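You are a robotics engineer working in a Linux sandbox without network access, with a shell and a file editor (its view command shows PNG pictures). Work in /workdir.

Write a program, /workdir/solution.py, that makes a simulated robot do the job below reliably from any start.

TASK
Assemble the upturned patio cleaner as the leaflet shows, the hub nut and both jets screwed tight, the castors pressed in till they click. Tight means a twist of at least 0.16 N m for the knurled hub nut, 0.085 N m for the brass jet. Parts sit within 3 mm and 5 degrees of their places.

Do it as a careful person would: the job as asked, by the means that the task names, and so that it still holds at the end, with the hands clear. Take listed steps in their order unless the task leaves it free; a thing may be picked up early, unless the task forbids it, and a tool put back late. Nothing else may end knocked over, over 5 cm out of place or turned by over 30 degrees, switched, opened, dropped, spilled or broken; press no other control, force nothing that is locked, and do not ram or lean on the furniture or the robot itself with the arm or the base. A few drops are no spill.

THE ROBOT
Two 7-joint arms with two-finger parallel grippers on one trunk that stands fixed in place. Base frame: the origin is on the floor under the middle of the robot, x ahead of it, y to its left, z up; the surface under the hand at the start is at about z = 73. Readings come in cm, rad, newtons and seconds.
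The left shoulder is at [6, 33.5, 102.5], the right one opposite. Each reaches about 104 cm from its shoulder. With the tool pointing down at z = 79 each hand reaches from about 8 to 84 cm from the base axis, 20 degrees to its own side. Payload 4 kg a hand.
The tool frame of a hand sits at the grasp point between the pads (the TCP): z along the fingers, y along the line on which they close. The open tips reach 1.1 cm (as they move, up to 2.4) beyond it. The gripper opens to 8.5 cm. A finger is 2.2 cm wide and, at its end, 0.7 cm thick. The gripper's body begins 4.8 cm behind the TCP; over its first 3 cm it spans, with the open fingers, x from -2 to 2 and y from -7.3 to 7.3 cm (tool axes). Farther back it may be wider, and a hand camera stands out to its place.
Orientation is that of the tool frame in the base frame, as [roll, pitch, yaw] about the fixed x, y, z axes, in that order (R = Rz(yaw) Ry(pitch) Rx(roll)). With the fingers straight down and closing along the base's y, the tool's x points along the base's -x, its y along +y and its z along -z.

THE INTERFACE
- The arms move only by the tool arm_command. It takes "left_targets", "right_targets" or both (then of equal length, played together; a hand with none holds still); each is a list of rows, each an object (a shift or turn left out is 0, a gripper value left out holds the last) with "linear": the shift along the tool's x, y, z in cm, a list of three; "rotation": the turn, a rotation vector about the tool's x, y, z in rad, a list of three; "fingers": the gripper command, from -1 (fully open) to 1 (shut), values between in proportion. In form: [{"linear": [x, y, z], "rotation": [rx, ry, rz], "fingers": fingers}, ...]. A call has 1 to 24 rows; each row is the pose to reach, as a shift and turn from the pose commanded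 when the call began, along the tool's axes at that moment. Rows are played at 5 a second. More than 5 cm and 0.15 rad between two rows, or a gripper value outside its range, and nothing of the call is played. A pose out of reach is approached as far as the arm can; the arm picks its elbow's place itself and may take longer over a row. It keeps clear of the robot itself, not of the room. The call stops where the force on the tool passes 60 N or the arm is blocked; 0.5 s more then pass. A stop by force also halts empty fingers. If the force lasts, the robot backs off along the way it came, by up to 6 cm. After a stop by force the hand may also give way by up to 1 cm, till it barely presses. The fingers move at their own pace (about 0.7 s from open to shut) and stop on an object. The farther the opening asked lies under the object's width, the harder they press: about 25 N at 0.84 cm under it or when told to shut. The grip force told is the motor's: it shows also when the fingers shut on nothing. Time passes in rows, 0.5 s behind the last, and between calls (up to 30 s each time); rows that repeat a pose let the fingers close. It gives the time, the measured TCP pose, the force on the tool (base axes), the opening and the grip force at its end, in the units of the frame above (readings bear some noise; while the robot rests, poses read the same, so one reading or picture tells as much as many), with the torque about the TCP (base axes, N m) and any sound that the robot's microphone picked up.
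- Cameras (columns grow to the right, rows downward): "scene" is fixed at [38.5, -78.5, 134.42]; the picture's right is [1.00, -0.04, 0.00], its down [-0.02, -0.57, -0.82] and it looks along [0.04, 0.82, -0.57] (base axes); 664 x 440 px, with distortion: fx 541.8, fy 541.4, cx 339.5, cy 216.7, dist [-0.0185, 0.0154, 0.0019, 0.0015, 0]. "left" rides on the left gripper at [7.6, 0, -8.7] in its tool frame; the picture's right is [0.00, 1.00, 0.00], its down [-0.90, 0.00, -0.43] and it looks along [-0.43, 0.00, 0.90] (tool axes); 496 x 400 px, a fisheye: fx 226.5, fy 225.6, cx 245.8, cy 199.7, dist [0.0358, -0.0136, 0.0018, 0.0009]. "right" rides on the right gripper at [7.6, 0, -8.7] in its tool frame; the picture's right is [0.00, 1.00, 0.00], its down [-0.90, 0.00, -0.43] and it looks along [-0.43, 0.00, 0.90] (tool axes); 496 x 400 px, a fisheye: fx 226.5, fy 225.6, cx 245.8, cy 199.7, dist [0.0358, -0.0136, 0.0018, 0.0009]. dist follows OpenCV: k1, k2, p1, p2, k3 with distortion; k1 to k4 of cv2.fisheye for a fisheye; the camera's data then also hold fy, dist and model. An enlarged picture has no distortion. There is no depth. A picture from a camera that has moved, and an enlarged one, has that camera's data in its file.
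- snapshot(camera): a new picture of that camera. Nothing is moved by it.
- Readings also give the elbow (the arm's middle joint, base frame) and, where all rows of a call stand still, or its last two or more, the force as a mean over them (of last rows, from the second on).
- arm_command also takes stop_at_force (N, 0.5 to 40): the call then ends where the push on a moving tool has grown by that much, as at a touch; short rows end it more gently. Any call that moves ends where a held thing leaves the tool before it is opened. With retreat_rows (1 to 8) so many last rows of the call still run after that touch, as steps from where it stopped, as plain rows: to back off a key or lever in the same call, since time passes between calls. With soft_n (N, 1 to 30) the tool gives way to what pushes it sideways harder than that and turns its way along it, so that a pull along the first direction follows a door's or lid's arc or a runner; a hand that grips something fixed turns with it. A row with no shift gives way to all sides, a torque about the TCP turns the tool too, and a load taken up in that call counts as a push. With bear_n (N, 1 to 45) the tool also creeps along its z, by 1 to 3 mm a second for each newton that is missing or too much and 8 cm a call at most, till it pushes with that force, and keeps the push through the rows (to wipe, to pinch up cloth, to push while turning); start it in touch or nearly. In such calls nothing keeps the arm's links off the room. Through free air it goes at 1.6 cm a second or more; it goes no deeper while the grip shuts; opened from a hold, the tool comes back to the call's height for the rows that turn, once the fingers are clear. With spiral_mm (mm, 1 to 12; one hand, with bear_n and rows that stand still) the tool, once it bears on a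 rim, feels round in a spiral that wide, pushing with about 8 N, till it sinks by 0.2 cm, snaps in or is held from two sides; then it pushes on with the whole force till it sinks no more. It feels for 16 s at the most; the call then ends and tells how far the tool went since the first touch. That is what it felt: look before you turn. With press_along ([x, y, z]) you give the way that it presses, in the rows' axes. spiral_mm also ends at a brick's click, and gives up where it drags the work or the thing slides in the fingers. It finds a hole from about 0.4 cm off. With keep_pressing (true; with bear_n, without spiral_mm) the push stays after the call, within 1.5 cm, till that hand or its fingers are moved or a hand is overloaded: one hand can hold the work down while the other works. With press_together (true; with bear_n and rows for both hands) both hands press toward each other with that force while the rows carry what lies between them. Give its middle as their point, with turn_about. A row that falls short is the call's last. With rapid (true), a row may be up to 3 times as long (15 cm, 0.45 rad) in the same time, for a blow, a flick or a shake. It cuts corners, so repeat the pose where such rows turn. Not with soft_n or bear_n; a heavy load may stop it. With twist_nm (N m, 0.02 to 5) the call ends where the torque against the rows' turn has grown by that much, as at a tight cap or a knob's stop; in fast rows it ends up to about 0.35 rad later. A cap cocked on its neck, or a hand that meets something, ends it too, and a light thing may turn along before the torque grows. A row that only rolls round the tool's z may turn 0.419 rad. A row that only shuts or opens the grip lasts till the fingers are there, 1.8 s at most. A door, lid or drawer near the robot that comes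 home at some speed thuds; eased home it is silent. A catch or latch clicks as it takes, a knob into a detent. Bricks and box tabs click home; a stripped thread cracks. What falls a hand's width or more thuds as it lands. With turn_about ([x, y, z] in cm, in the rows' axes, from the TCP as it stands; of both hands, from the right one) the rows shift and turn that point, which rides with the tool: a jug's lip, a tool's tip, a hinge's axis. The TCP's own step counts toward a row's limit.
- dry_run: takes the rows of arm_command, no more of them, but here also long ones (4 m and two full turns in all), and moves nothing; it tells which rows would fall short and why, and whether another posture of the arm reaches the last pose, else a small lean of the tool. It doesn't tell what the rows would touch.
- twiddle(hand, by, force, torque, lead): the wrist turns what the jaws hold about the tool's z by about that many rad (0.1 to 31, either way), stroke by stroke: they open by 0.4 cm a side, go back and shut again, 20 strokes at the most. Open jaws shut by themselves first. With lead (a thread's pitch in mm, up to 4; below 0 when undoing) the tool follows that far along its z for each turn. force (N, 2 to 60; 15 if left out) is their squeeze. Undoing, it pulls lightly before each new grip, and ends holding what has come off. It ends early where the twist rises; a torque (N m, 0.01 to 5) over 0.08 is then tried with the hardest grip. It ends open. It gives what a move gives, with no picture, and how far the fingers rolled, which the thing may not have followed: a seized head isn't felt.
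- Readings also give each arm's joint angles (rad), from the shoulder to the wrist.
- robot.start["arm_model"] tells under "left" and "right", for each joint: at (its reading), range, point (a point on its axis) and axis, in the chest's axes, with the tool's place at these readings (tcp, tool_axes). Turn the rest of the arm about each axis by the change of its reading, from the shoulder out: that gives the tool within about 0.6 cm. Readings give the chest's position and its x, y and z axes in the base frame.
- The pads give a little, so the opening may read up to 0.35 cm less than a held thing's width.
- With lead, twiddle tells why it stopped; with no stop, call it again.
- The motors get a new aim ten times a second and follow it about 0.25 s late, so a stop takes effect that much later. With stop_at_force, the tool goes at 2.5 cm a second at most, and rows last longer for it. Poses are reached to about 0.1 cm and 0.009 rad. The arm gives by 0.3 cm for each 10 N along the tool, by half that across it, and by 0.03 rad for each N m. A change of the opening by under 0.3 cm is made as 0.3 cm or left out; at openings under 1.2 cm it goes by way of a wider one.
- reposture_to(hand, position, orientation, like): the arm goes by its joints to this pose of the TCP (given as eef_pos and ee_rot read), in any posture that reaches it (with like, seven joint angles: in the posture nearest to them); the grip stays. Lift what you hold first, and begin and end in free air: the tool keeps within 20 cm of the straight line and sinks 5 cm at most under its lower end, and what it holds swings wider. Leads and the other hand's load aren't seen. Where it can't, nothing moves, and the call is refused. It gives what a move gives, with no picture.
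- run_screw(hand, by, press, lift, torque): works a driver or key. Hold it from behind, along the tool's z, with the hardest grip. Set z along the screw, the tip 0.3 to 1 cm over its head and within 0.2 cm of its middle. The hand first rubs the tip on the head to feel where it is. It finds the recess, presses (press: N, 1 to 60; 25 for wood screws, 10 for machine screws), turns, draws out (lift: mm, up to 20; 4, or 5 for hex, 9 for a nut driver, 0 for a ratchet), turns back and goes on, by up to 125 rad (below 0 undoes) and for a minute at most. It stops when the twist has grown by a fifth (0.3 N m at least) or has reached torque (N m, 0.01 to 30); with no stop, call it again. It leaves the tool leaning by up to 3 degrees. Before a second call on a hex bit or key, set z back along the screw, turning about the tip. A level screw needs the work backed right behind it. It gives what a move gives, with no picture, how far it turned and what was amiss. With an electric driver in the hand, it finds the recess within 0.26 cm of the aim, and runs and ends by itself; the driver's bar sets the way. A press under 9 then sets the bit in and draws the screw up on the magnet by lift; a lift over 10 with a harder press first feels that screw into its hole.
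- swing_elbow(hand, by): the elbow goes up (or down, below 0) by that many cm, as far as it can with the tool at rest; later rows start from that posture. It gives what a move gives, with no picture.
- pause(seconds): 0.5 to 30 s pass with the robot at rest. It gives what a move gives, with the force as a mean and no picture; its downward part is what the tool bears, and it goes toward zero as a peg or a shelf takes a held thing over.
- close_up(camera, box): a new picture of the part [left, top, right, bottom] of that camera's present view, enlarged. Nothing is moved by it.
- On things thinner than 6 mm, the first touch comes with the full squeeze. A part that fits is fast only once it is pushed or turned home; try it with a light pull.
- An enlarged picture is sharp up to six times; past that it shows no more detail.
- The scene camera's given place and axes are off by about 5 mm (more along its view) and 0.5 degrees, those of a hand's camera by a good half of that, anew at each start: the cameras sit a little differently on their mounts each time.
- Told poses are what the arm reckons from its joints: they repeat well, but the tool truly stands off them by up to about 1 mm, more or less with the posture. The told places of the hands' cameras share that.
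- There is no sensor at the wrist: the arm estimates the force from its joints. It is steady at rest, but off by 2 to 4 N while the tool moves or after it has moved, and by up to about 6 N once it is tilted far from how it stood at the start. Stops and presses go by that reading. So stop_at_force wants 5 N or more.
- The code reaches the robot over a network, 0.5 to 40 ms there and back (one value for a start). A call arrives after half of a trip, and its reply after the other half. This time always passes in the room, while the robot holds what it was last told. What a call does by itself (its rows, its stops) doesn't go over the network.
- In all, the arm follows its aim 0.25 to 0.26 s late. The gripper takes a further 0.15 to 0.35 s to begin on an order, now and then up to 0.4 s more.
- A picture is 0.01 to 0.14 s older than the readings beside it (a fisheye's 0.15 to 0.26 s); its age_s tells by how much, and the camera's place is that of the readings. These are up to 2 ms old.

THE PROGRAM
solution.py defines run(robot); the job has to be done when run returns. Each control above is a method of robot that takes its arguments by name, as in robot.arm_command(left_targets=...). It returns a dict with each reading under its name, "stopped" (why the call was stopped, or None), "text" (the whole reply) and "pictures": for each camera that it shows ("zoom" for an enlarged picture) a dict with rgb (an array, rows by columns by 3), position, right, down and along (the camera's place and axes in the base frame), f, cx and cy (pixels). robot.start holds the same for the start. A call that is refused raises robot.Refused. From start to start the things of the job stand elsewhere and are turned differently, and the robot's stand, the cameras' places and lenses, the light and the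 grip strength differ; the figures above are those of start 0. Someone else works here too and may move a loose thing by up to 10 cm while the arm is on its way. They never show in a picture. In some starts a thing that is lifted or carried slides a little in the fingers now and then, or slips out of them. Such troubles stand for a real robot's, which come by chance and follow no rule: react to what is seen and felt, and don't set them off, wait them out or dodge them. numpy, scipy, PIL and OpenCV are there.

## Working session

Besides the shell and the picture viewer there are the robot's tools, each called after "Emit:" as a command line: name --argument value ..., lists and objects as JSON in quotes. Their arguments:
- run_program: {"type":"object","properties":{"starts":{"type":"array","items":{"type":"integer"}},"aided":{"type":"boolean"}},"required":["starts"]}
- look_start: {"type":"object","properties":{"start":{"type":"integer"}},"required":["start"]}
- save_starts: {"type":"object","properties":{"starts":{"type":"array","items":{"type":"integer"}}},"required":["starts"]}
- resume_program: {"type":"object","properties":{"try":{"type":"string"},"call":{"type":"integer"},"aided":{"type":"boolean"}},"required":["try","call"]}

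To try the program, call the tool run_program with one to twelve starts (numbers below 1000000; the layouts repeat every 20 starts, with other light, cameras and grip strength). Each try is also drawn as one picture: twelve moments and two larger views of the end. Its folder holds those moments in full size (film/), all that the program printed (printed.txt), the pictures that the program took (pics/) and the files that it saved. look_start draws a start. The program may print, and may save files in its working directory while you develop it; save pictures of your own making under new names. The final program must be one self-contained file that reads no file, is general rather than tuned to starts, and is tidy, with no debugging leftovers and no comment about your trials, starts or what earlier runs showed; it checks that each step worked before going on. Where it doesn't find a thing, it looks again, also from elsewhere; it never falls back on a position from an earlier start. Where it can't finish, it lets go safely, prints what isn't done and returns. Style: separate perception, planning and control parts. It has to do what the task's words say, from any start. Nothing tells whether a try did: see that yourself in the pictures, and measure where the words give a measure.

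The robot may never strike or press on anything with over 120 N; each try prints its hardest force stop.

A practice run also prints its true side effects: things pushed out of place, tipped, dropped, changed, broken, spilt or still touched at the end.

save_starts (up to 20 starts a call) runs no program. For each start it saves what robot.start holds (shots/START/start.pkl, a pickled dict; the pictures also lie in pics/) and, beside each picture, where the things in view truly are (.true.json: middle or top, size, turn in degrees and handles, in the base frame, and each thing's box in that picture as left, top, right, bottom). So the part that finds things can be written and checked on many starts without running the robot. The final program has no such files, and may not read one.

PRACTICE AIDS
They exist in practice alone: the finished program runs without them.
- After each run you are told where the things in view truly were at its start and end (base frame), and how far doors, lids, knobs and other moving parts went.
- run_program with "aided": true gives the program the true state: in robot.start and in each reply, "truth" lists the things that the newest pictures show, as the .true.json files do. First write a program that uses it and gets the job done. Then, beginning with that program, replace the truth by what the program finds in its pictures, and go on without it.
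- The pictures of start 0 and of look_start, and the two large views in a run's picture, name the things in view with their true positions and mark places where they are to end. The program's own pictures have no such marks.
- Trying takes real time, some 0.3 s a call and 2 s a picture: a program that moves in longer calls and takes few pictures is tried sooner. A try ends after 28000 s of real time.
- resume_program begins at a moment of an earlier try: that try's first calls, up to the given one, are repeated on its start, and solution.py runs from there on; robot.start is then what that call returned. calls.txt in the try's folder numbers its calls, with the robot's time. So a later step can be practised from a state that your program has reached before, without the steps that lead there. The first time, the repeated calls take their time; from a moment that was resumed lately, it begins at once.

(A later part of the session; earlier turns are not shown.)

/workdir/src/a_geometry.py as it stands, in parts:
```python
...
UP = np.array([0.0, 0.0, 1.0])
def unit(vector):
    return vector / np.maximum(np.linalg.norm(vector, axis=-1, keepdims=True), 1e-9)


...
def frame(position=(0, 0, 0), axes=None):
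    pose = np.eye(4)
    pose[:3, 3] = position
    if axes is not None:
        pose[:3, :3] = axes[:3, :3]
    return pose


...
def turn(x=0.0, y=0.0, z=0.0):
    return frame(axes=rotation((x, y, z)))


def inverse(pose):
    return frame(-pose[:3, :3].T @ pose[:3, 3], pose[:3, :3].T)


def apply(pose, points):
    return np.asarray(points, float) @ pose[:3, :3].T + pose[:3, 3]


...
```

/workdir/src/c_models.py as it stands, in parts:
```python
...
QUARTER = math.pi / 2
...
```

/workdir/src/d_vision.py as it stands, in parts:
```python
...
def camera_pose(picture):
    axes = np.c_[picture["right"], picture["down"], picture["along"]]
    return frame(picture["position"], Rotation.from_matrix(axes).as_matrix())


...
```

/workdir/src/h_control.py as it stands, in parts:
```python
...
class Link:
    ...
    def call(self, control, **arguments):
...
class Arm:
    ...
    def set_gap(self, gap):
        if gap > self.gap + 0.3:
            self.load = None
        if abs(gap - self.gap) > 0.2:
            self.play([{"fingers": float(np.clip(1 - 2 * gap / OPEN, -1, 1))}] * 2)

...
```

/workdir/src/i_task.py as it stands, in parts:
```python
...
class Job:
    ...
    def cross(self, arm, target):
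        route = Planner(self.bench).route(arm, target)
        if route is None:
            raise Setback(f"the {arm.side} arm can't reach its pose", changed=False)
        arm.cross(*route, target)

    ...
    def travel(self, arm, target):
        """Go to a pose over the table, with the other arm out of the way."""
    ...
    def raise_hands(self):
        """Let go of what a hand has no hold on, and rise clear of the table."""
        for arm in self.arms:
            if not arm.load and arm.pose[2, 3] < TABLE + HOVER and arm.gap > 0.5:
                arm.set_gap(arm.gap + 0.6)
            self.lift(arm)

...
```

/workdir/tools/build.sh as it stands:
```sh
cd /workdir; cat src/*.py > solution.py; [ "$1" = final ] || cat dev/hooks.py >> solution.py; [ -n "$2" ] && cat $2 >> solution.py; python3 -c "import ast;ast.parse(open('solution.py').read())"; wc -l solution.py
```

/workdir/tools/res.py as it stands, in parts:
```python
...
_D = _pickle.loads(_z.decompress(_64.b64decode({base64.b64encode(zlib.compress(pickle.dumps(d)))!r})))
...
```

Emit:
run_program --starts '[31,32,33,34]' --aided true

```text
start 31: the program ran to its end; ended at 1615 s after 1007 calls; force stops 0; side effects: none; picture: runs/022_start31/film.png
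truly, at the start (base frame, cm): patio cleaner deck middle [42.5, -7.2, 75.9], turned -89.0 degrees; ball bearing middle [40.7, 25.9, 73.6], turned 155.0 degrees; seal collar middle [41.7, 12.8, 73.4], turned 145.0 degrees; spray bar middle [34.3, 20.1, 73.6], turned -2.0 degrees; knurled hub nut middle [30.6, 9.6, 73.7], turned -115.0 degrees; castor middle [46.0, -31.7, 74.0], turned 173.0 degrees; castor middle [24.0, -1.7, 74.0], turned 167.0 degrees; castor middle [27.7, -25.8, 74.0], turned -98.0 degrees; castor middle [38.9, -31.2, 74.0], turned -163.0 degrees; brass jet middle [25.0, -7.8, 73.8], turned 73.0 degrees; brass jet middle [54.4, -22.7, 73.8], turned 3.0 degrees; hollow dowel middle [51.5, -39.0, 73.6], turned -90.0 degrees; cup seal middle [44.8, -38.8, 73.4], turned -90.0 degrees; hollow dowel middle [51.5, -45.5, 73.6], turned -90.0 degrees; seal retainer middle [44.7, -45.4, 73.5], turned -90.0 degrees; cup seal middle [37.9, -39.1, 73.4], turned -90.0 degrees
truly, at the end (base frame, cm): patio cleaner deck middle [42.6, -7.2, 75.9], turned -89.0 degrees; ball bearing middle [42.6, -7.2, 74.8], turned -115.0 degrees; seal collar middle [42.6, -7.1, 75.9], turned 137.0 degrees; spray bar middle [42.5, -7.2, 76.9], turned -90.0 degrees; knurled hub nut middle [42.6, -7.2, 78.3], turned -130.0 degrees; castor middle [46.0, -31.7, 74.0], turned 173.0 degrees; castor middle [24.0, -1.7, 74.0], turned 167.0 degrees; castor middle [27.7, -25.8, 74.0], turned -98.0 degrees; castor middle [38.9, -31.2, 74.0], turned -163.0 degrees; brass jet middle [42.6, -15.0, 77.7], turned -1.0 degrees; brass jet middle [42.9, -1.4, 74.2], turned -4.0 degrees; alloy pump head middle [31.0, -62.0, 75.5], turned -90.0 degrees; seal retainer middle [31.5, -45.2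, 73.5], turned -90.0 degrees; brown mailer middle [33.7, 46.5, 73.1], turned -90.0 degrees; seal retainer middle [38.1, -45.7, 73.5], turned -90.0 degrees; brown mailer front wall middle [26.3, 46.5, 73.1], turned to 0.0 degrees (shut 90.0, open 0.0)
truly, parts that move: brown mailer right inner wall turns from 90 (shut) to 0 (open) degrees: -0 at the start, -0 to -0 on the way, -0 at the end; brown mailer right wall top turns from 90 (shut) to 0 (open) degrees: -0 at the start, -0 to -0 on the way, -0 at the end; brown mailer right front ear turns from 90 (shut) to 0 (open) degrees: -0 at the start, -0 to -0 on the way, -0 at the end; brown mailer right outer wall turns from 90 (shut) to 0 (open) degrees: -0 at the start, -0 to -0 on the way, -0 at the end; brown mailer right back ear turns from 90 (shut) to 0 (open) degrees: 0 at the start, 0 to 0 on the way, 0 at the end; brown mailer right lid wing turns from 90 (shut) to 0 (open) degrees: 0 at the start, 0 to 0 on the way, 0 at the end; brown mailer lid turns from 90 (shut) to 0 (open) degrees: -0 at the start, -0 to -0 on the way, -0 at the end; brown mailer tuck flap turns from 90 (shut) to 0 (open) degrees: -0 at the start, -0 to -0 on the way, -0 at the end
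[81] Setback: dropped on purpose
[191] Setback: dropped on purpose
[297] Setback: dropped on purpose
[422] Setback: dropped on purpose
[588] Setback: dropped on purpose
[730] Setback: the brass jet lies otherwise than planned for
[764] Setback: dropped on purpose
[824] Setback: there is no way to take the brass jet
[887] Setback: the brass jet isn't where it was seen
[947] Setback: there is no way to take the brass jet
[1007] Not done: brass jet, castor, castor, castor, castor

start 32: the program ran to its end; ended at 633 s after 549 calls; force stops 0; side effects: none; picture: runs/022_start32/film.png
truly, at the start (base frame, cm): patio cleaner deck middle [44.4, 3.6, 75.9], turned 178.0 degrees; ball bearing middle [61.5, -4.3, 73.6], turned 102.0 degrees; seal collar middle [63.1, 21.1, 73.4], turned -22.0 degrees; spray bar middle [48.1, 21.1, 73.6], turned -13.0 degrees; knurled hub nut middle [59.2, 5.5, 73.7], turned -101.0 degrees; castor middle [31.1, -20.4, 74.0], turned 28.0 degrees; castor middle [46.1, -14.2, 74.0], turned 60.0 degrees; castor middle [40.5, -25.3, 74.0], turned -72.0 degrees; castor middle [52.8, -22.5, 74.0], turned -131.0 degrees; brass jet middle [59.6, -17.3, 73.8], turned 57.0 degrees; brass jet middle [28.8, -8.0, 73.8], turned 133.0 degrees; grease tin middle [53.5, 32.3, 73.8], turned -75.0 degrees; cup seal middle [49.8, -33.8, 73.4], turned -90.0 degrees; cup seal middle [42.9, -34.1, 73.4], turned -90.0 degrees; hollow dowel middle [56.5, -34.0, 73.6], turned -90.0 degrees; cup seal middle [36.8, -33.6, 73.4], turned -90.0 degrees
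truly, at the end (base frame, cm): patio cleaner deck middle [44.4, 3.6, 75.9], turned 178.0 degrees; ball bearing middle [44.4, 3.5, 74.8], turned 102.0 degrees; seal collar middle [50.8, 9.6, 73.8], turned -31.0 degrees; spray bar middle [48.1, 21.1, 73.6], turned -13.0 degrees; knurled hub nut middle [59.2, 5.5, 73.7], turned -101.0 degrees; castor middle [31.1, -20.4, 74.0], turned 28.0 degrees; castor middle [46.1, -14.2, 74.0], turned 60.0 degrees; castor middle [40.5, -25.3, 74.0], turned -72.0 degrees; castor middle [52.8, -22.5, 74.0], turned -131.0 degrees; brass jet middle [59.6, -17.3, 73.8], turned 57.0 degrees; brass jet middle [28.8, -8.0, 73.8], turned 133.0 degrees; alloy pump head middle [36.0, -57.0, 75.5], turned -90.0 degrees; brown mailer front wall middle [31.3, 51.5, 73.1], turned to 0.0 degrees (shut 90.0, open 0.0); brown mailer middle [38.7, 51.5, 73.1], turned -90.0 degrees; brown mailer right front ear middle [31.4, 41.0, 73.1], turned to -0.0 degrees (shut 90.0, open 0.0); seal retainer middle [36.5, -40.2, 73.5], turned -90.0 degrees
truly, parts that move: brown mailer right inner wall turns from 90 (shut) to 0 (open) degrees: -0 at the start, -0 to -0 on the way, -0 at the end; brown mailer right wall top turns from 90 (shut) to 0 (open) degrees: -0 at the start, -0 to -0 on the way, -0 at the end; brown mailer right outer wall turns from 90 (shut) to 0 (open) degrees: -0 at the start, -0 to -0 on the way, -0 at the end; brown mailer right front ear turns from 90 (shut) to 0 (open) degrees: -0 at the start, -0 to -0 on the way, -0 at the end; brown mailer right lid wing turns from 90 (shut) to 0 (open) degrees: 0 at the start, 0 to 0 on the way, 0 at the end; brown mailer right back ear turns from 90 (shut) to 0 (open) degrees: 0 at the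 start, 0 to 0 on the way, 0 at the end; brown mailer front wall turns from 90 (shut) to 0 (open) degrees: 0 at the start, 0 to 0 on the way, 0 at the end; brown mailer left front ear turns from 90 (shut) to 0 (open) degrees: -0 at the start, -0 to -0 on the way, -0 at the end
[80] Setback: dropped on purpose
[190] Setback: dropped on purpose
[251] Setback: there is no way to take the blue collar
[549] Not done: blue collar, spray bar, hub nut, brass jet, brass jet, castor, castor, castor, castor

start 33: the program ran to its end; ended at 845 s after 700 calls; force stops 0; side effects: none; picture: runs/022_start33/film.png
truly, at the start (base frame, cm): patio cleaner deck middle [48.8, 7.4, 75.9], turned -90.0 degrees; ball bearing middle [53.4, 26.2, 73.6], turned -31.0 degrees; seal collar middle [32.2, 6.8, 73.4], turned 167.0 degrees; spray bar middle [44.5, 34.9, 73.6], turned 11.0 degrees; knurled hub nut middle [32.3, 15.8, 73.7], turned -124.0 degrees; castor middle [35.5, 26.5, 74.0], turned 61.0 degrees; castor middle [31.2, -0.8, 74.0], turned 99.0 degrees; castor middle [57.5, -12.0, 74.0], turned -108.0 degrees; castor middle [32.1, -12.5, 74.0], turned -20.0 degrees; brass jet middle [51.1, -15.8, 73.8], turned -28.0 degrees; brass jet middle [38.2, -13.6, 73.8], turned -88.0 degrees; cup seal middle [49.8, -23.8, 73.4], turned -90.0 degrees; cup seal middle [42.9, -24.1, 73.4], turned -90.0 degrees; seal retainer middle [49.7, -30.4, 73.5], turned -90.0 degrees; hollow dowel middle [56.5, -24.0, 73.6], turned -90.0 degrees; seal retainer middle [43.1, -30.7, 73.5], turned -90.0 degrees
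truly, at the end (base frame, cm): patio cleaner deck middle [48.8, 7.4, 75.9], turned -90.0 degrees; ball bearing middle [48.8, 7.5, 74.8], turned -31.0 degrees; seal collar middle [46.5, 19.9, 74.4], turned -41.0 degrees; spray bar middle [44.5, 34.9, 73.6], turned 11.0 degrees; knurled hub nut middle [32.3, 15.8, 73.7], turned -124.0 degrees; castor middle [35.5, 26.5, 74.0], turned 61.0 degrees; castor middle [31.2, -0.8, 74.0], turned 99.0 degrees; castor middle [57.5, -12.0, 74.0], turned -108.0 degrees; castor middle [32.1, -12.5, 74.0], turned -20.0 degrees; brass jet middle [51.1, -15.8, 73.8], turned -28.0 degrees; brass jet middle [38.2, -13.6, 73.8], turned -88.0 degrees; alloy pump head middle [36.0, -47.0, 75.5], turned -90.0 degrees; brown mailer right front ear middle [31.4, 51.0, 73.1], turned to -0.0 degrees (shut 90.0, open 0.0); brown mailer right outer wall middle [38.7, 49.9, 73.1], turned to -0.0 degrees (shut 90.0, open 0.0); brown mailer right wall top middle [38.7, 46.7, 73.1], turned to -0.0 degrees (shut 90.0, open 0.0); brown mailer right inner wall middle [38.7, 43.7, 73.1], turned to -0.0 degrees (shut 90.0, open 0.0)
truly, parts that move: brown mailer right inner wall turns from 90 (shut) to 0 (open) degrees: -0 at the start, -0 to -0 on the way, -0 at the end; brown mailer right lid wing turns from 90 (shut) to 0 (open) degrees: 0 at the start, 0 to 0 on the way, 0 at the end; brown mailer right wall top turns from 90 (shut) to 0 (open) degrees: -0 at the start, -0 to -0 on the way, -0 at the end; brown mailer right outer wall turns from 90 (shut) to 0 (open) degrees: -0 at the start, -0 to -0 on the way, -0 at the end; brown mailer right front ear turns from 90 (shut) to 0 (open) degrees: -0 at the start, -0 to -0 on the way, -0 at the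 end; brown mailer right back ear turns from 90 (shut) to 0 (open) degrees: 0 at the start, 0 to 0 on the way, 0 at the end; brown mailer front wall turns from 90 (shut) to 0 (open) degrees: 0 at the start, 0 to 0 on the way, 0 at the end
[82] Setback: dropped on purpose
[154] Setback: the ball bearing isn't where it was seen
[342] Setback: dropped on purpose
[403] Setback: there is no way to take the blue collar
[700] Not done: blue collar, spray bar, hub nut, brass jet, brass jet, castor, castor, castor, castor

start 34: the program ran to its end; ended at 674 s after 569 calls; force stops 0; side effects: none; picture: runs/022_start34/film.png
truly, at the start (base frame, cm): patio cleaner deck middle [48.0, 8.5, 75.9], turned -90.0 degrees; ball bearing middle [58.0, 25.9, 73.6], turned 81.0 degrees; seal collar middle [50.6, 25.6, 73.4], turned -77.0 degrees; spray bar middle [42.6, 32.7, 73.6], turned 173.0 degrees; knurled hub nut middle [29.3, 15.5, 73.7], turned 125.0 degrees; castor middle [63.9, -7.3, 74.0], turned -91.0 degrees; castor middle [32.3, -17.4, 74.0], turned -113.0 degrees; castor middle [30.4, -2.0, 74.0], turned 61.0 degrees; castor middle [64.1, 7.2, 74.0], turned -176.0 degrees; brass jet middle [51.9, -14.1, 73.8], turned -150.0 degrees; brass jet middle [39.9, -14.1, 73.8], turned 61.0 degrees; cup seal middle [49.8, -23.8, 73.4], turned -90.0 degrees; hollow dowel middle [56.5, -24.0, 73.6], turned -90.0 degrees; cup seal middle [42.9, -24.1, 73.4], turned -90.0 degrees; seal retainer middle [49.7, -30.4, 73.5], turned -90.0 degrees; hollow dowel middle [56.5, -30.5, 73.6], turned -90.0 degrees
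truly, at the end (base frame, cm): patio cleaner deck middle [48.0, 8.5, 75.9], turned -90.0 degrees; ball bearing middle [48.0, 8.5, 74.8], turned 70.0 degrees; seal collar middle [45.2, 17.2, 73.8], turned 125.0 degrees; spray bar middle [42.6, 32.7, 73.6], turned 173.0 degrees; knurled hub nut middle [29.3, 15.5, 73.7], turned 125.0 degrees; castor middle [63.9, -7.3, 74.0], turned -91.0 degrees; castor middle [32.3, -17.4, 74.0], turned -113.0 degrees; castor middle [30.4, -2.0, 74.0], turned 61.0 degrees; castor middle [64.1, 7.2, 74.0], turned -176.0 degrees; brass jet middle [51.9, -14.1, 73.8], turned -150.0 degrees; brass jet middle [39.9, -14.1, 73.8], turned 61.0 degrees; alloy pump head middle [36.0, -47.0, 75.5], turned -90.0 degrees; brown mailer right front ear middle [31.4, 51.0, 73.1], turned to -0.0 degrees (shut 90.0, open 0.0); brown mailer right outer wall middle [38.7, 49.9, 73.1], turned to -0.0 degrees (shut 90.0, open 0.0); brown mailer right wall top middle [38.7, 46.7, 73.1], turned to -0.0 degrees (shut 90.0, open 0.0); brown mailer right inner wall middle [38.7, 43.7, 73.1], turned to -0.0 degrees (shut 90.0, open 0.0)
truly, parts that move: brown mailer right inner wall turns from 90 (shut) to 0 (open) degrees: -0 at the start, -0 to -0 on the way, -0 at the end; brown mailer right wall top turns from 90 (shut) to 0 (open) degrees: -0 at the start, -0 to -0 on the way, -0 at the end; brown mailer right outer wall turns from 90 (shut) to 0 (open) degrees: -0 at the start, -0 to -0 on the way, -0 at the end; brown mailer right front ear turns from 90 (shut) to 0 (open) degrees: -0 at the start, -0 to -0 on the way, -0 at the end; brown mailer right back ear turns from 90 (shut) to 0 (open) degrees: 0 at the start, 0 to 0 on the way, 0 at the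 end; brown mailer right lid wing turns from 90 (shut) to 0 (open) degrees: 0 at the start, 0 to 0 on the way, 0 at the end; brown mailer front wall turns from 90 (shut) to 0 (open) degrees: 0 at the start, 0 to 0 on the way, 0 at the end
[84] Setback: dropped on purpose
[210] Setback: dropped on purpose
[271] Setback: there is no way to take the blue collar
[569] Not done: blue collar, spray bar, hub nut, brass jet, brass jet, castor, castor, castor, castor
```

```bash
cd /workdir; cat > dev/e4.py <<'E'
def body(job):
    arm = job.arms[1]; job.raise_hands()
    cam = _D['start']['pictures']['scene']; C = camera_pose(cam)
    ray = unit(np.array([45, -35, 104]) - C[:3, 3])
    out = []
    for gap, yaw in ((3.0, 0), (0.0, 0), (3.0, QUARTER)):
        z = unit(-UP + ray * ray[2]); x = ray
        T = frame(np.array([45, -35, 104]), np.c_[x, np.cross(z, x), z]) @ turn(z=yaw)
        job.travel(arm, T); arm.set_gap(gap); job.link.call('pause', seconds=1.0)
        l = apply(inverse(C), apply(arm.pose, (0, 0, -2.5))); u = cam['f'] * l[:2] / l[2] + (cam['cx'], cam['cy'])
        p = job.link.call('close_up', camera='scene', box=[int(v) for v in (*(u - 75), *(u + 75))])['pictures']['zoom']
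        out.append((dict(p), arm.pose, arm.gap))
    _pickle.dump(out, open('hand.pkl', 'wb'))
E
python3 tools/res.py 022_start32 251 dev/e4.py
```

```text
2424 solution.py
```

Emit:
resume_program --try "022_start32" --call 251

```text
start 32: the program ran to its end; ended at 295 s after 13 calls; force stops 0; side effects: none; picture: runs/023_start32/film.png
truly, at the start (base frame, cm): patio cleaner deck middle [44.4, 3.6, 75.9], turned 178.0 degrees; ball bearing middle [61.5, -4.3, 73.6], turned 102.0 degrees; seal collar middle [63.1, 21.1, 73.4], turned -22.0 degrees; spray bar middle [48.1, 21.1, 73.6], turned -13.0 degrees; knurled hub nut middle [59.2, 5.5, 73.7], turned -101.0 degrees; castor middle [31.1, -20.4, 74.0], turned 28.0 degrees; castor middle [46.1, -14.2, 74.0], turned 60.0 degrees; castor middle [40.5, -25.3, 74.0], turned -72.0 degrees; castor middle [52.8, -22.5, 74.0], turned -131.0 degrees; brass jet middle [59.6, -17.3, 73.8], turned 57.0 degrees; brass jet middle [28.8, -8.0, 73.8], turned 133.0 degrees; grease tin middle [53.5, 32.3, 73.8], turned -75.0 degrees; cup seal middle [49.8, -33.8, 73.4], turned -90.0 degrees; cup seal middle [42.9, -34.1, 73.4], turned -90.0 degrees; hollow dowel middle [56.5, -34.0, 73.6], turned -90.0 degrees; cup seal middle [36.8, -33.6, 73.4], turned -90.0 degrees
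truly, at the end (base frame, cm): patio cleaner deck middle [44.4, 3.6, 75.9], turned 178.0 degrees; ball bearing middle [44.4, 3.5, 74.8], turned 102.0 degrees; seal collar middle [50.8, 9.6, 73.8], turned -31.0 degrees; spray bar middle [48.1, 21.1, 73.6], turned -13.0 degrees; knurled hub nut middle [59.2, 5.5, 73.7], turned -101.0 degrees; castor middle [31.1, -20.4, 74.0], turned 28.0 degrees; castor middle [46.1, -14.2, 74.0], turned 60.0 degrees; castor middle [40.5, -25.3, 74.0], turned -72.0 degrees; castor middle [52.8, -22.5, 74.0], turned -131.0 degrees; brass jet middle [59.6, -17.3, 73.8], turned 57.0 degrees; brass jet middle [28.8, -8.0, 73.8], turned 133.0 degrees; cup seal middle [42.9, -34.1, 73.4], turned -90.0 degrees; brown mailer front wall middle [31.3, 51.5, 73.1], turned to 0.0 degrees (shut 90.0, open 0.0); cup seal middle [49.8, -33.8, 73.4], turned -90.0 degrees; seal retainer middle [43.1, -40.7, 73.5], turned -90.0 degrees; seal retainer middle [49.7, -40.4, 73.5], turned -90.0 degrees
truly, parts that move: brown mailer right inner wall turns from 90 (shut) to 0 (open) degrees: -0 at the start, -0 to -0 on the way, -0 at the end; brown mailer right wall top turns from 90 (shut) to 0 (open) degrees: -0 at the start, -0 to -0 on the way, -0 at the end; brown mailer right outer wall turns from 90 (shut) to 0 (open) degrees: -0 at the start, -0 to -0 on the way, -0 at the end; brown mailer right front ear turns from 90 (shut) to 0 (open) degrees: -0 at the start, -0 to -0 on the way, -0 at the end; brown mailer right lid wing turns from 90 (shut) to 0 (open) degrees: 0 at the start, 0 to 0 on the way, 0 at the end; brown mailer right back ear turns from 90 (shut) to 0 (open) degrees: 0 at the start, 0 to 0 on the way, 0 at the end; brown mailer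 front wall turns from 90 (shut) to 0 (open) degrees: 0 at the start, 0 to 0 on the way, 0 at the end; brown mailer left front ear turns from 90 (shut) to 0 (open) degrees: -0 at the start, -0 to -0 on the way, -0 at the end
```

```bash
cd /workdir && ls && ls src tools dev runs | head -120 && wc -l src/*
```

```text
dev
pics
runs
shots
solution.py
src
start0
tools
dev:
base.py
builders.py
bundle.py
drop.py
e1.py
e2.py
e3.py
e4.py
hooks.py
measure.py
model0.py
mounts3.pkl
off.py
x.py

runs:
002_start0
003_start0
004_start0
005_start0
006_start0
007_start0
008_start0
009_start0
010_start0
011_start0
012_start0
013_start0
014_start1
014_start10
014_start2
014_start3
014_start4
014_start5
014_start6
014_start7
014_start8
014_start9
015_start0
016_start0
016_start1
016_start2
016_start3
016_start4
016_start5
017_start0
017_start1
017_start2
017_start4
017_start6
017_start7
017_start8
017_start9
018_start4
019_start9
020_start20
020_start21
020_start24
020_start25
020_start27
020_start28
021_start20
022_start31
022_start32
022_start33
022_start34
023_start32

src:
a_geometry.py
b_solids.py
c_models.py
d_vision.py
e_perception.py
f_kinematics.py
g_planning.py
h_control.py
i_task.py

tools:
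build.sh
crop.py
dv.py
geo.py
last.sh
lay.py
lg.sh
logs.py
mont.py
pl.py
res.py
sheet.py
stats.py
sub.py
sv.py
vw.py
   129 src/a_geometry.py
   157 src/b_solids.py
   229 src/c_models.py
   218 src/d_vision.py
   424 src/e_perception.py
    66 src/f_kinematics.py
   349 src/g_planning.py
   211 src/h_control.py
   493 src/i_task.py
  2276 total
```

```bash
cd /workdir && cat src/a_geometry.py src/b_solids.py src/c_models.py
```

```text
import contextlib
import copy
import dataclasses
import functools
import itertools
import math

import cv2
import numpy as np
from scipy.spatial.transform import Rotation

# ======================================================================================
# Geometry
# ======================================================================================

UP = np.array([0.0, 0.0, 1.0])


def unit(vector):
    return vector / np.maximum(np.linalg.norm(vector, axis=-1, keepdims=True), 1e-9)


def rotation(vector):
    return cv2.Rodrigues(np.asarray(vector, float))[0]


def rotation_vector(matrix):
    return Rotation.from_matrix(matrix[:3, :3]).as_rotvec()


def frame(position=(0, 0, 0), axes=None):
    pose = np.eye(4)
    pose[:3, 3] = position
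    if axes is not None:
        pose[:3, :3] = axes[:3, :3]
    return pose


def shift(x=0.0, y=0.0, z=0.0):
    return frame((x, y, z))


def turn(x=0.0, y=0.0, z=0.0):
    return frame(axes=rotation((x, y, z)))


def inverse(pose):
    return frame(-pose[:3, :3].T @ pose[:3, 3], pose[:3, :3].T)


def apply(pose, points):
    return np.asarray(points, float) @ pose[:3, :3].T + pose[:3, 3]


def nudged(pose, step):
    """The pose shifted by step[:3] and turned about its origin by step[3:], in outer axes."""
    return frame(pose[:3, 3] + step[:3], rotation(step[3:]) @ pose[:3, :3])


def difference(pose, origin):
    """The step that nudges origin to pose."""
    return np.r_[pose[:3, 3] - origin[:3, 3], rotation_vector(pose[:3, :3] @ origin[:3, :3].T)]


def distance(pose, other):
    return float(np.linalg.norm(pose[:3, 3] - other[:3, 3]))


def angle_between(pose, other):
    return float(np.linalg.norm(difference(pose, other)[3:]))


def raised(pose, height):
    return shift(z=height) @ pose


def pointing_down(position, yaw):
    """A tool pose with the fingers straight down; at yaw 0 its camera is on the robot's side."""
    return shift(*position) @ turn(z=yaw) @ turn(y=math.pi)


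def heading(vector):
    return math.atan2(vector[1], vector[0])


def level(angle):
    return np.array([math.cos(angle), math.sin(angle), 0.0])


def lean(pose):
    """The angle between a pose's z axis and the vertical."""
    return math.acos(np.clip(pose[2, 2], -1, 1))


def wrap(angle, period=2 * math.pi):
    return (angle + period / 2) % period - period / 2


def swing(start, end):
    """The shortest turn that takes one direction to another."""
    axis = np.cross(start, end)
    size = np.linalg.norm(axis)
    if size < 1e-6:
        axis = np.cross(start, (0.6, 0.8, 0.0))
    return frame(axes=rotation(unit(axis) * math.atan2(size, np.dot(start, end))))


def ring(radius, count, phase=0.0):
    angles = phase + np.arange(count) * 2 * math.pi / count
    return radius * np.c_[np.cos(angles), np.sin(angles)]


def rectangle(half_x, half_y):
    return np.array([(half_x, half_y), (-half_x, half_y), (-half_x, -half_y), (half_x, -half_y)])


def grid(*axes):
    """All combinations of the given coordinates, one to a row."""
    return np.stack(np.meshgrid(*axes, indexing="ij"), -1).reshape(-1, len(axes))


def span(low, high, spacing):
    return np.linspace(low, high, math.ceil((high - low) / spacing) + 1)


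def box_faces(low, high, spacing):
    """Points on the faces of a box."""
    points = grid(*(span(start, end, spacing) for start, end in zip(low, high)))
    return points[(np.isclose(points, low) | np.isclose(points, high)).any(1)]


class Section:
    """A filled plane figure that tells quickly whether points lie in it."""

    def __init__(self, outline, hole=None):
        self.low = outline.min(0) - 0.1
        self.cell = max(0.01, np.ptp(outline, axis=0).max() / 800)
        columns, rows = np.ceil((outline.max(0) + 0.1 - self.low) / self.cell).astype(int)
        mask = np.zeros((rows, columns), np.uint8)
        for figure, value in ((outline, 1), (hole, 0)):
            if figure is not None:
                cv2.fillPoly(mask, [np.round((figure - self.low) / self.cell).astype(np.int32)], value)
        self.mask = cv2.erode(mask, np.ones((5, 5), np.uint8)).astype(bool)

    def holds(self, first, second):
        rows, columns = self.mask.shape
        column = np.clip((first - self.low[0]) / self.cell + 0.5, 0, columns - 1).astype(int)
        row = np.clip((second - self.low[1]) / self.cell + 0.5, 0, rows - 1).astype(int)
        return self.mask[row, column]


def straight_edge(start, end, spacing):
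    start, end = np.asarray(start, float), np.asarray(end, float)
    count = max(1, round(np.linalg.norm(end - start) / spacing))
    points = start + np.outer((np.arange(count) + 0.5) / count, end - start)
    return points, np.tile(unit(end - start), (count, 1))


class Lathe:
    """A solid turned about z. Its profile lists (radius, z); marks are circles drawn on it."""

    def __init__(self, profile, place=None, marks=()):
        self.profile = np.array(profile, float)
        self.place = np.eye(4) if place is None else place
        self.circles = [corner for corner in list(profile) + list(marks) if corner[0] > 0]
        radius = self.profile[:, 0].max()
        self.bounds = np.array([(-radius, -radius, self.profile[:, 1].min()),
                                (radius, radius, self.profile[:, 1].max())])

    def section(self):
        return Section(np.where(self.profile == 0, (-0.1, 0), self.profile))

    def holds(self, points):
        return self.section.holds(np.hypot(points[..., 0], points[..., 1]), points[..., 2])

    def edges(self, eye, spacing):
        for radius, z in self.circles:
            around = ring(1, max(8, round(2 * math.pi * radius / spacing)))
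            yield (np.c_[radius * around, np.full(len(around), z)],
                   np.c_[-around[:, 1], around[:, 0], np.zeros(len(around))])
        for (r0, z0), (r1, z1) in zip(self.profile[:-1], self.profile[1:]):
            if z1 - z0 < 0.15 or min(r0, r1) <= 0:
                continue
            cosine = (r0 + (r1 - r0) * (eye[2] - z0) / (z1 - z0)) / max(math.hypot(*eye[:2]), 1e-6)
            if abs(cosine) < 0.95:
                for side in (-1, 1):
                    outward = level(heading(eye) + side * math.acos(cosine))
                    yield straight_edge(r0 * outward + z0 * UP, r1 * outward + z1 * UP, spacing)


class Prism:
    """A plane outline, perhaps with a hole, drawn out along z from bottom to top."""

    def __init__(self, outline, bottom, top, place=None, hole=None):
        self.figures = [np.array(figure, float) for figure in (outline, hole) if figure is not None]
        self.place = np.eye(4) if place is None else place
        self.bounds = np.array([(*self.figures[0].min(0), bottom), (*self.figures[0].max(0), top)])

    def section(self):
        return Section(*self.figures)

    def holds(self, points):
        bottom, top = self.bounds[:, 2]
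        between = (points[..., 2] > bottom + 0.02) & (points[..., 2] < top - 0.02)
        return between & self.section.holds(points[..., 0], points[..., 1])

    def edges(self, eye, spacing):
        bottom, top = self.bounds[:, 2]
        for figure in self.figures:
            for corner, following in zip(figure, np.roll(figure, -1, 0)):
                yield straight_edge((*corner, bottom), (*corner, top), spacing)
                for z in (bottom, top):
                    yield straight_edge((*corner, z), (*following, z), spacing)


class Strokes:
    """Straight lines that are seen but hide nothing."""

    def __init__(self, lines):
        self.lines = np.array(lines, float)
        self.place = np.eye(4)
        self.bounds = np.zeros((2, 3))

    def edges(self, eye, spacing):
        for start, end in self.lines:
            yield straight_edge(start, end, spacing)


class Shape:
    """A rigid thing made of solids."""

    def __init__(self, *solids):
        self.solids = solids

    def edges(self, eye, spacing):
        """Points on all creases and on the outlines seen from eye, with their directions."""
        points, tangents = [], []
        for solid in self.solids:
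            for along, tangent in solid.edges(apply(inverse(solid.place), eye), spacing):
                points.append(apply(solid.place, along))
                tangents.append(tangent @ solid.place[:3, :3].T)
        return np.vstack(points), np.vstack(tangents)

    def placed(self, pose):
        """Copies of its solids, moved by a pose."""
        solids = [copy.copy(solid) for solid in self.solids]
        for solid in solids:
            solid.place = pose @ solid.place
        return solids

    def cloud(self):
        """Points that fill the shape."""
        clouds = [self.edges(100 * UP, 0.15)[0]]
        for solid in self.solids:
            points = grid(*(span(low + 0.05, high - 0.05, 0.16) for low, high in solid.bounds.T if high > low))
            if points.shape[1] == 3:
                clouds.append(apply(solid.place, points[solid.holds(points)]))
        return np.vstack(clouds)

    def holds(self, points):
        return np.any([solid.holds(apply(inverse(solid.place), points)) for solid in self.solids], 0)

    def hides(self, points, eye):
        """Which of the points this shape hides from eye."""
        hidden = np.zeros(len(points), bool)
        for solid in self.solids:
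            back = inverse(solid.place)
            start = apply(back, points)
            way = apply(back, eye) - start
            length = np.linalg.norm(way, axis=1)
            way = way / length[:, None]
            crossings = (solid.bounds[:, None] - start) / np.where(abs(way) < 1e-9, 1e-9, way)
            enter = np.maximum(crossings.min(0).max(1), 0.03)
            leave = np.minimum(crossings.max(0).min(1), length)
            rays = np.flatnonzero((enter < leave) & ~hidden)
            if len(rays):
                depth = (leave - enter)[rays]
                steps = np.linspace(0, 1, int(np.clip(depth.max() / 0.12, 8, 60)))
                reach = enter[rays, None] + depth[:, None] * steps
                hidden[rays] = solid.holds(start[rays, None] + reach[..., None] * way[rays, None]).any(1)
        return hidden




# ======================================================================================
# What the things look like (cm; z runs up from each part's lowest face as it is fitted)
# ======================================================================================

TABLE = 73.0
DECK_FLOOR = 0.35
DECK_WALL = 10.8
QUARTER = math.pi / 2


@dataclasses.dataclass(eq=False)
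class Grip:
    """Two faces to hold a part by. The frame lies midway between them, its y across them."""

    place: np.ndarray
    width: float
    patch: tuple


@dataclasses.dataclass(eq=False)
class Kind:
    """A sort of thing: its shape, spots of its colour, and the ways it can be held.

    rests are its usual poses on the table, perches those in the rack, and falls those it may drop into.
    rolls are the turns about its own axis that change its looks.
    The pads stay keep_off above its lowest face as it is fitted.
    """

    name: str
    shape: Shape
    tint: str
    spots: np.ndarray
    rests: list
    perches: list = ()
    falls: list = ()
    rolls: tuple = (0.0,)
    grips: list = ()
    keep_off: float = 0.0
    wobble: float = 0.01

    def middle(self):
        return (self.shape.cloud.min(0) + self.shape.cloud.max(0)) / 2

    def radius(self):
        return np.linalg.norm(self.shape.cloud - self.middle, axis=1).max()


def yaws(count, period=2 * math.pi):
    return [turn(z=period * index / count) for index in range(count)]


def all_round(rest, count):
    return [yaw @ rest for yaw in yaws(count)]


def spots(radius, *heights):
    return np.vstack([np.c_[ring(radius, 10), np.full(10, z)] for z in heights])


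def round_grips(radius, bottom, top):
    return [Grip(yaw @ shift(z=(bottom + top) / 2), 2 * radius, (0.0, (top - bottom) / 2))
            for yaw in yaws(12, math.pi)]


def on_edge(radius, height):
    return shift(z=radius) @ turn(x=QUARTER) @ shift(z=-height / 2)


def upside_down(height):
    return shift(z=height) @ turn(x=math.pi)


BEARING = Kind(
    "ball bearing",
    Shape(Lathe([(0.75, 0), (1.6, 0), (1.6, 1.18), (1.52, 1.26), (0.83, 1.26), (0.75, 1.18)],
                marks=[(radius, z) for radius in (1.03, 1.33) for z in (0, 1.26)])),
    "red", spots(1.18, -0.01, 1.27), rests=[np.eye(4)], falls=all_round(on_edge(1.6, 1.26), 24),
    grips=round_grips(1.6, 0.1, 1.2), keep_off=0.68)

COLLAR = Kind(
    "blue collar",
    Shape(Lathe([(0.75, 0), (1.4, 0), (1.4, 0.72), (1.344, 0.776), (0.83, 0.776), (0.75, 0.7)])),
    "blue", np.r_[spots(1.08, -0.01, 0.79), spots(1.41, 0.4)],
    rests=[np.eye(4)], falls=all_round(on_edge(1.4, 0.776), 24),
    grips=round_grips(1.4, 0.05, 0.72), keep_off=0.15)

BOSSES = [side @ shift(7.8) for side in yaws(2)]
BAR = Kind(
    "spray bar",
    Shape(Prism(rectangle(1.44, 1.14), 0, 1.18, hole=rectangle(0.63, 0.43)),
          *(Lathe([(0, 0), (0.97, 0), (0.97, 1.2), (0.685, 1.2), (0.585, 1.1), (0.585, 0.37), (0, 0.37)], boss)
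            for boss in BOSSES),
          *(Lathe([(0, 1.3), (0.52, 1.3), (0.52, 7), (0, 7)], side @ shift(z=0.57) @ turn(y=QUARTER))
            for side in yaws(2))),
    "bare", np.r_[grid((-8.6, -7, -4, -1, 1, 4, 7, 8.6), [0.0], (-0.01, 1.2)), grid((-1, 0, 1), (-1.15, 1.15), [0.6])],
    rests=yaws(60, math.pi),
    falls=[*all_round(upside_down(1.2), 120)[:60], *all_round(on_edge(1.14, 1.18), 120)],
    grips=[Grip(shift(z=0.59), 2.28, (1.0, 0.55))], keep_off=0.25)
BAR_SWING = 16.6
BOSS_GRIPS = [Grip(boss @ shift(z=0.6), 1.94, (0.0, 0.55)) for boss in BOSSES]

NUT = Kind(
    "hub nut",
    Shape(Lathe([(0, 1.1), (0.42, 1.1), (0.42, 0), (1.38, 0), (1.38, 1.26), (1.21, 1.47), (0, 1.47)])),
    "gleam", np.r_[spots(0.5, 1.48), spots(0.9, -0.01), spots(1.39, 0.7)[::2]],
    rests=[np.eye(4)], falls=[upside_down(1.47), *all_round(on_edge(1.38, 1.47), 24)],
    grips=round_grips(1.39, 0.05, 1.25), keep_off=0.3)

JET = Kind(
    "brass jet",
    Shape(Lathe([(0, 0), (0.43, 0), (0.53, 0.1), (0.53, 0.63), (0, 0.63)]),
          Prism(ring(0.925, 6), 0.63, 1.6),
          Lathe([(0, 1.6), (0.68, 1.69), (0.46, 1.69), (0.46, 1.95), (0, 1.95)])),
    "brass", np.r_[np.c_[ring(0.82, 6, math.pi / 6).repeat(2, 0), np.tile((0.9, 1.35), 6)],
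                   grid((-0.2, 0.2), (-0.2, 0.2), (-0.01, 1.96))],
    rests=all_round(on_edge(0.8, 1.95), 30),
    falls=[yaw @ rest for rest in (np.eye(4), upside_down(1.95)) for yaw in yaws(4, math.pi / 3)],
    rolls=(0.0, math.pi / 6),
    grips=[Grip(yaw @ shift(z=1.115), width, (half, 0.48))
           for yaw, (width, half) in zip(yaws(6, math.pi), [(1.6, 0.4), (1.85, 0.0)] * 3)],
    keep_off=-0.05)

WHEEL = shift(-0.81, 0, 4.31) @ turn(x=QUARTER)
FORK = [(-0.81, 2.62), (0.77, 2.62), (-0.44, 4.81), (-1.12, 4.8), (-1.31, 4.21)]
CASTOR = Kind(
    "castor",
    Shape(Lathe([(0, 0), (0.3, 0), (0.395, 0.1), (0.395, 2.05), (1.11, 2.05), (1.11, 2.62), (0, 2.62)],
                marks=[(0.395, 0.41), (0.395, 0.645)]),
          Lathe([(0, -0.63), (1.35, -0.63), (1.5, -0.45), (1.5, 0.45), (1.35, 0.63), (0, 0.63)], WHEEL,
                marks=[(0.91, 0.635), (0.91, -0.635)]),
          Prism(FORK, 0.77, 0.905, turn(x=QUARTER)), Prism(FORK, -0.905, -0.77, turn(x=QUARTER))),
    "red", apply(WHEEL, spots(0.74, 0.65, -0.65)),
    rests=[rest for side in (-0.085, math.pi + 0.085)
           for rest in all_round(shift(z=0.935) @ turn(x=-0.03 - QUARTER) @ turn(z=side) @ shift(0.6, 0, -2.9), 36)],
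    perches=all_round(shift(z=0.15), 24), rolls=tuple(np.arange(12) * math.pi / 6),
    grips=[Grip(shift(*WHEEL[:3, 3]) @ turn(z=QUARTER), 3.0, (0.42, 0.0))],
    keep_off=2.9, wobble=0.12)

RACK = Kind(
    "castor rack",
    Shape(Prism(rectangle(10.15, 1.7), 0, 2.18), Prism(rectangle(11.58, 1.7), 0, 0.1),
          *(Lathe([(0.43, 2.18), (0.43, 2.181)], shift(x)) for x in (-8.4, -2.8, 2.8, 8.4)),
          *(Lathe([(0, 0.1), (0.5, 0.1), (0.5, 0.5), (0, 0.5)], shift(x)) for x in (-10.9, 10.9))),
    "wood", grid(np.arange(-9.5, 10, 3.8), (-1.1, 1.1), (2.2,)), rests=yaws(60, math.pi))

LUGS = [turn(z=math.pi / 4) @ side @ shift(14.0) for side in yaws(4)]
BOWL = Lathe([(0, 0), (11.05, 0), (11.05, 4.47), (11.27, 4.47), (11.27, 5.65), (10.85, 5.65),
              (DECK_WALL, DECK_FLOOR), (0, DECK_FLOOR)])
HUB = [Lathe([(0, DECK_FLOOR), (2.2, DECK_FLOOR), (2.2, 1.63), (2.1, 1.73), (1.72, 1.73), (1.62, 1.63), (1.62, 1.15),
              (0.733, 1.15), (0.733, 3.13), (0.633, 3.23), (0, 3.23)]),
       Prism(rectangle(0.585, 0.38), 3.23, 4.35),
       Lathe([(0, 4.35), (0.387, 4.35), (0.387, 5.43), (0, 5.43)])]
SOCKETS = [solid for lug in LUGS for solid in (
    Lathe([(0.42, 0.52), (0.99, 0.52), (0.99, 2.92), (0.5, 2.92), (0.42, 2.84)], lug),
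    Prism(rectangle(1.1, 0.685), 0.98, 2.26, lug @ shift(-1.95)))]
DECK = Kind("deck", Shape(BOWL, *HUB, *SOCKETS),
            "bare", spots(6.0, DECK_FLOOR + 0.05), rests=yaws(45, QUARTER))
ROUND_OF_DECK = dataclasses.replace(DECK, shape=Shape(BOWL), rests=[np.eye(4)])


@dataclasses.dataclass(eq=False)
class Seat:
    """A part's place in the deck's frame.

    The part may first touch when it is entry above it, and rests slack above it until it is fastened.
    """

    kind: Kind
    place: np.ndarray
    entry: float
    slack: float = 0.0
    twist: float = 0.0

    @property
    def swings(self):
        """Whether it goes along with the bar's play on the spindle's key."""
        return self.kind in (BAR, JET)


BAR_HEIGHT = 3.28
THREAD_LEAD_MM = 1.25
STEPS = [[Seat(BEARING, shift(z=1.2), entry=4.3)],
         [Seat(COLLAR, shift(z=2.48), entry=3.0)],
         [Seat(BAR, shift(z=BAR_HEIGHT), entry=2.2)],
         [Seat(NUT, shift(z=4.5), entry=1.0, slack=0.75, twist=0.24)],
         [Seat(JET, boss @ shift(z=BAR_HEIGHT + 0.52), entry=0.75, slack=0.42, twist=0.13) for boss in BOSSES],
         [Seat(CASTOR, shift(*lug[:2, 3], 0.92), entry=2.05, slack=0.12) for lug in LUGS]]


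FINGER_LINES = [((x0, side * y0, z0), (x1, side * y1, z1)) for side in (-1, 1) for x0, y0, z0, x1, y1, z1 in [
    (1.1, 4.421, -2.595, 1.1, 4.421, 0.454), (1.1, 4.921, -2.595, 1.1, 4.921, 0.454),
    (1.1, 4.421, -2.595, 1.1, 4.921, -2.595), (1.0, 4.421, 0.955, 1.0, 4.921, 0.955),
    (-0.5, 4.266, 1.154, 0.5, 4.266, 1.154), (-1.1, 4.266, -2.446, -1.1, 4.266, 0.454)]]
OPEN = 8.5
PAD_HALF_WIDTH = 1.1
HAND_BOXES = [((-2.2, -7.4, -10.0), (2.2, 7.4, -4.8)), ((5.9, -1.8, -12.0), (10.1, 1.8, -8.1)),
              ((-5.7, -4.3, -13.0), (6.0, 4.3, -8.1)), ((-5.0, -7.0, -17.5), (8.3, 7.0, -13.0)),
              ((-5.0, -5.0, -36.0), (5.0, 5.0, -17.5))]


def tip_depth(gap):
    """How far the finger tips reach beyond the tool's origin at this opening."""
    return float(np.interp(gap, (0, 1.05, 2.1, 3.25, 4.25, 5.9, 8.5), (2.38, 2.41, 2.4, 2.3, 2.2, 1.88, 1.1)))


def finger_boxes(gap):
    """Boxes, in the tool's frame, round both fingers' pads, backs and knuckles."""
    tip, inner = tip_depth(gap), gap / 2
    for half, near, far, top, end in ((PAD_HALF_WIDTH, 0.0, 0.7, 3.75, 0.0), (0.75, 0.7, 1.4, 3.75, 0.55),
                                      (1.5, 0.0, 3.2, 6.0, 3.75), (2.0, 0.0, 4.3, 7.3, 5.6)):
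        yield (-half, inner + near, tip - top), (half, inner + far, tip - end)
        yield (-half, -inner - far, tip - top), (half, -inner - near, tip - end)


def hand_corners(gap):
    """The corners of the boxes round what the hand's camera sees of the hand."""
    return [grid(*zip(low, high)) for low, high in (*finger_boxes(gap), HAND_BOXES[0])]


@functools.cache
def hand_points(*gaps):
    """Points on the hand and wrist, with the fingers at each of these openings."""
    return np.vstack([*(box_faces(low, high, 0.55 if high[2] > 0 else 1.1)
                        for gap in gaps for low, high in finger_boxes(gap)),
                      *(box_faces(low, high, 2.0) for low, high in HAND_BOXES)])
```

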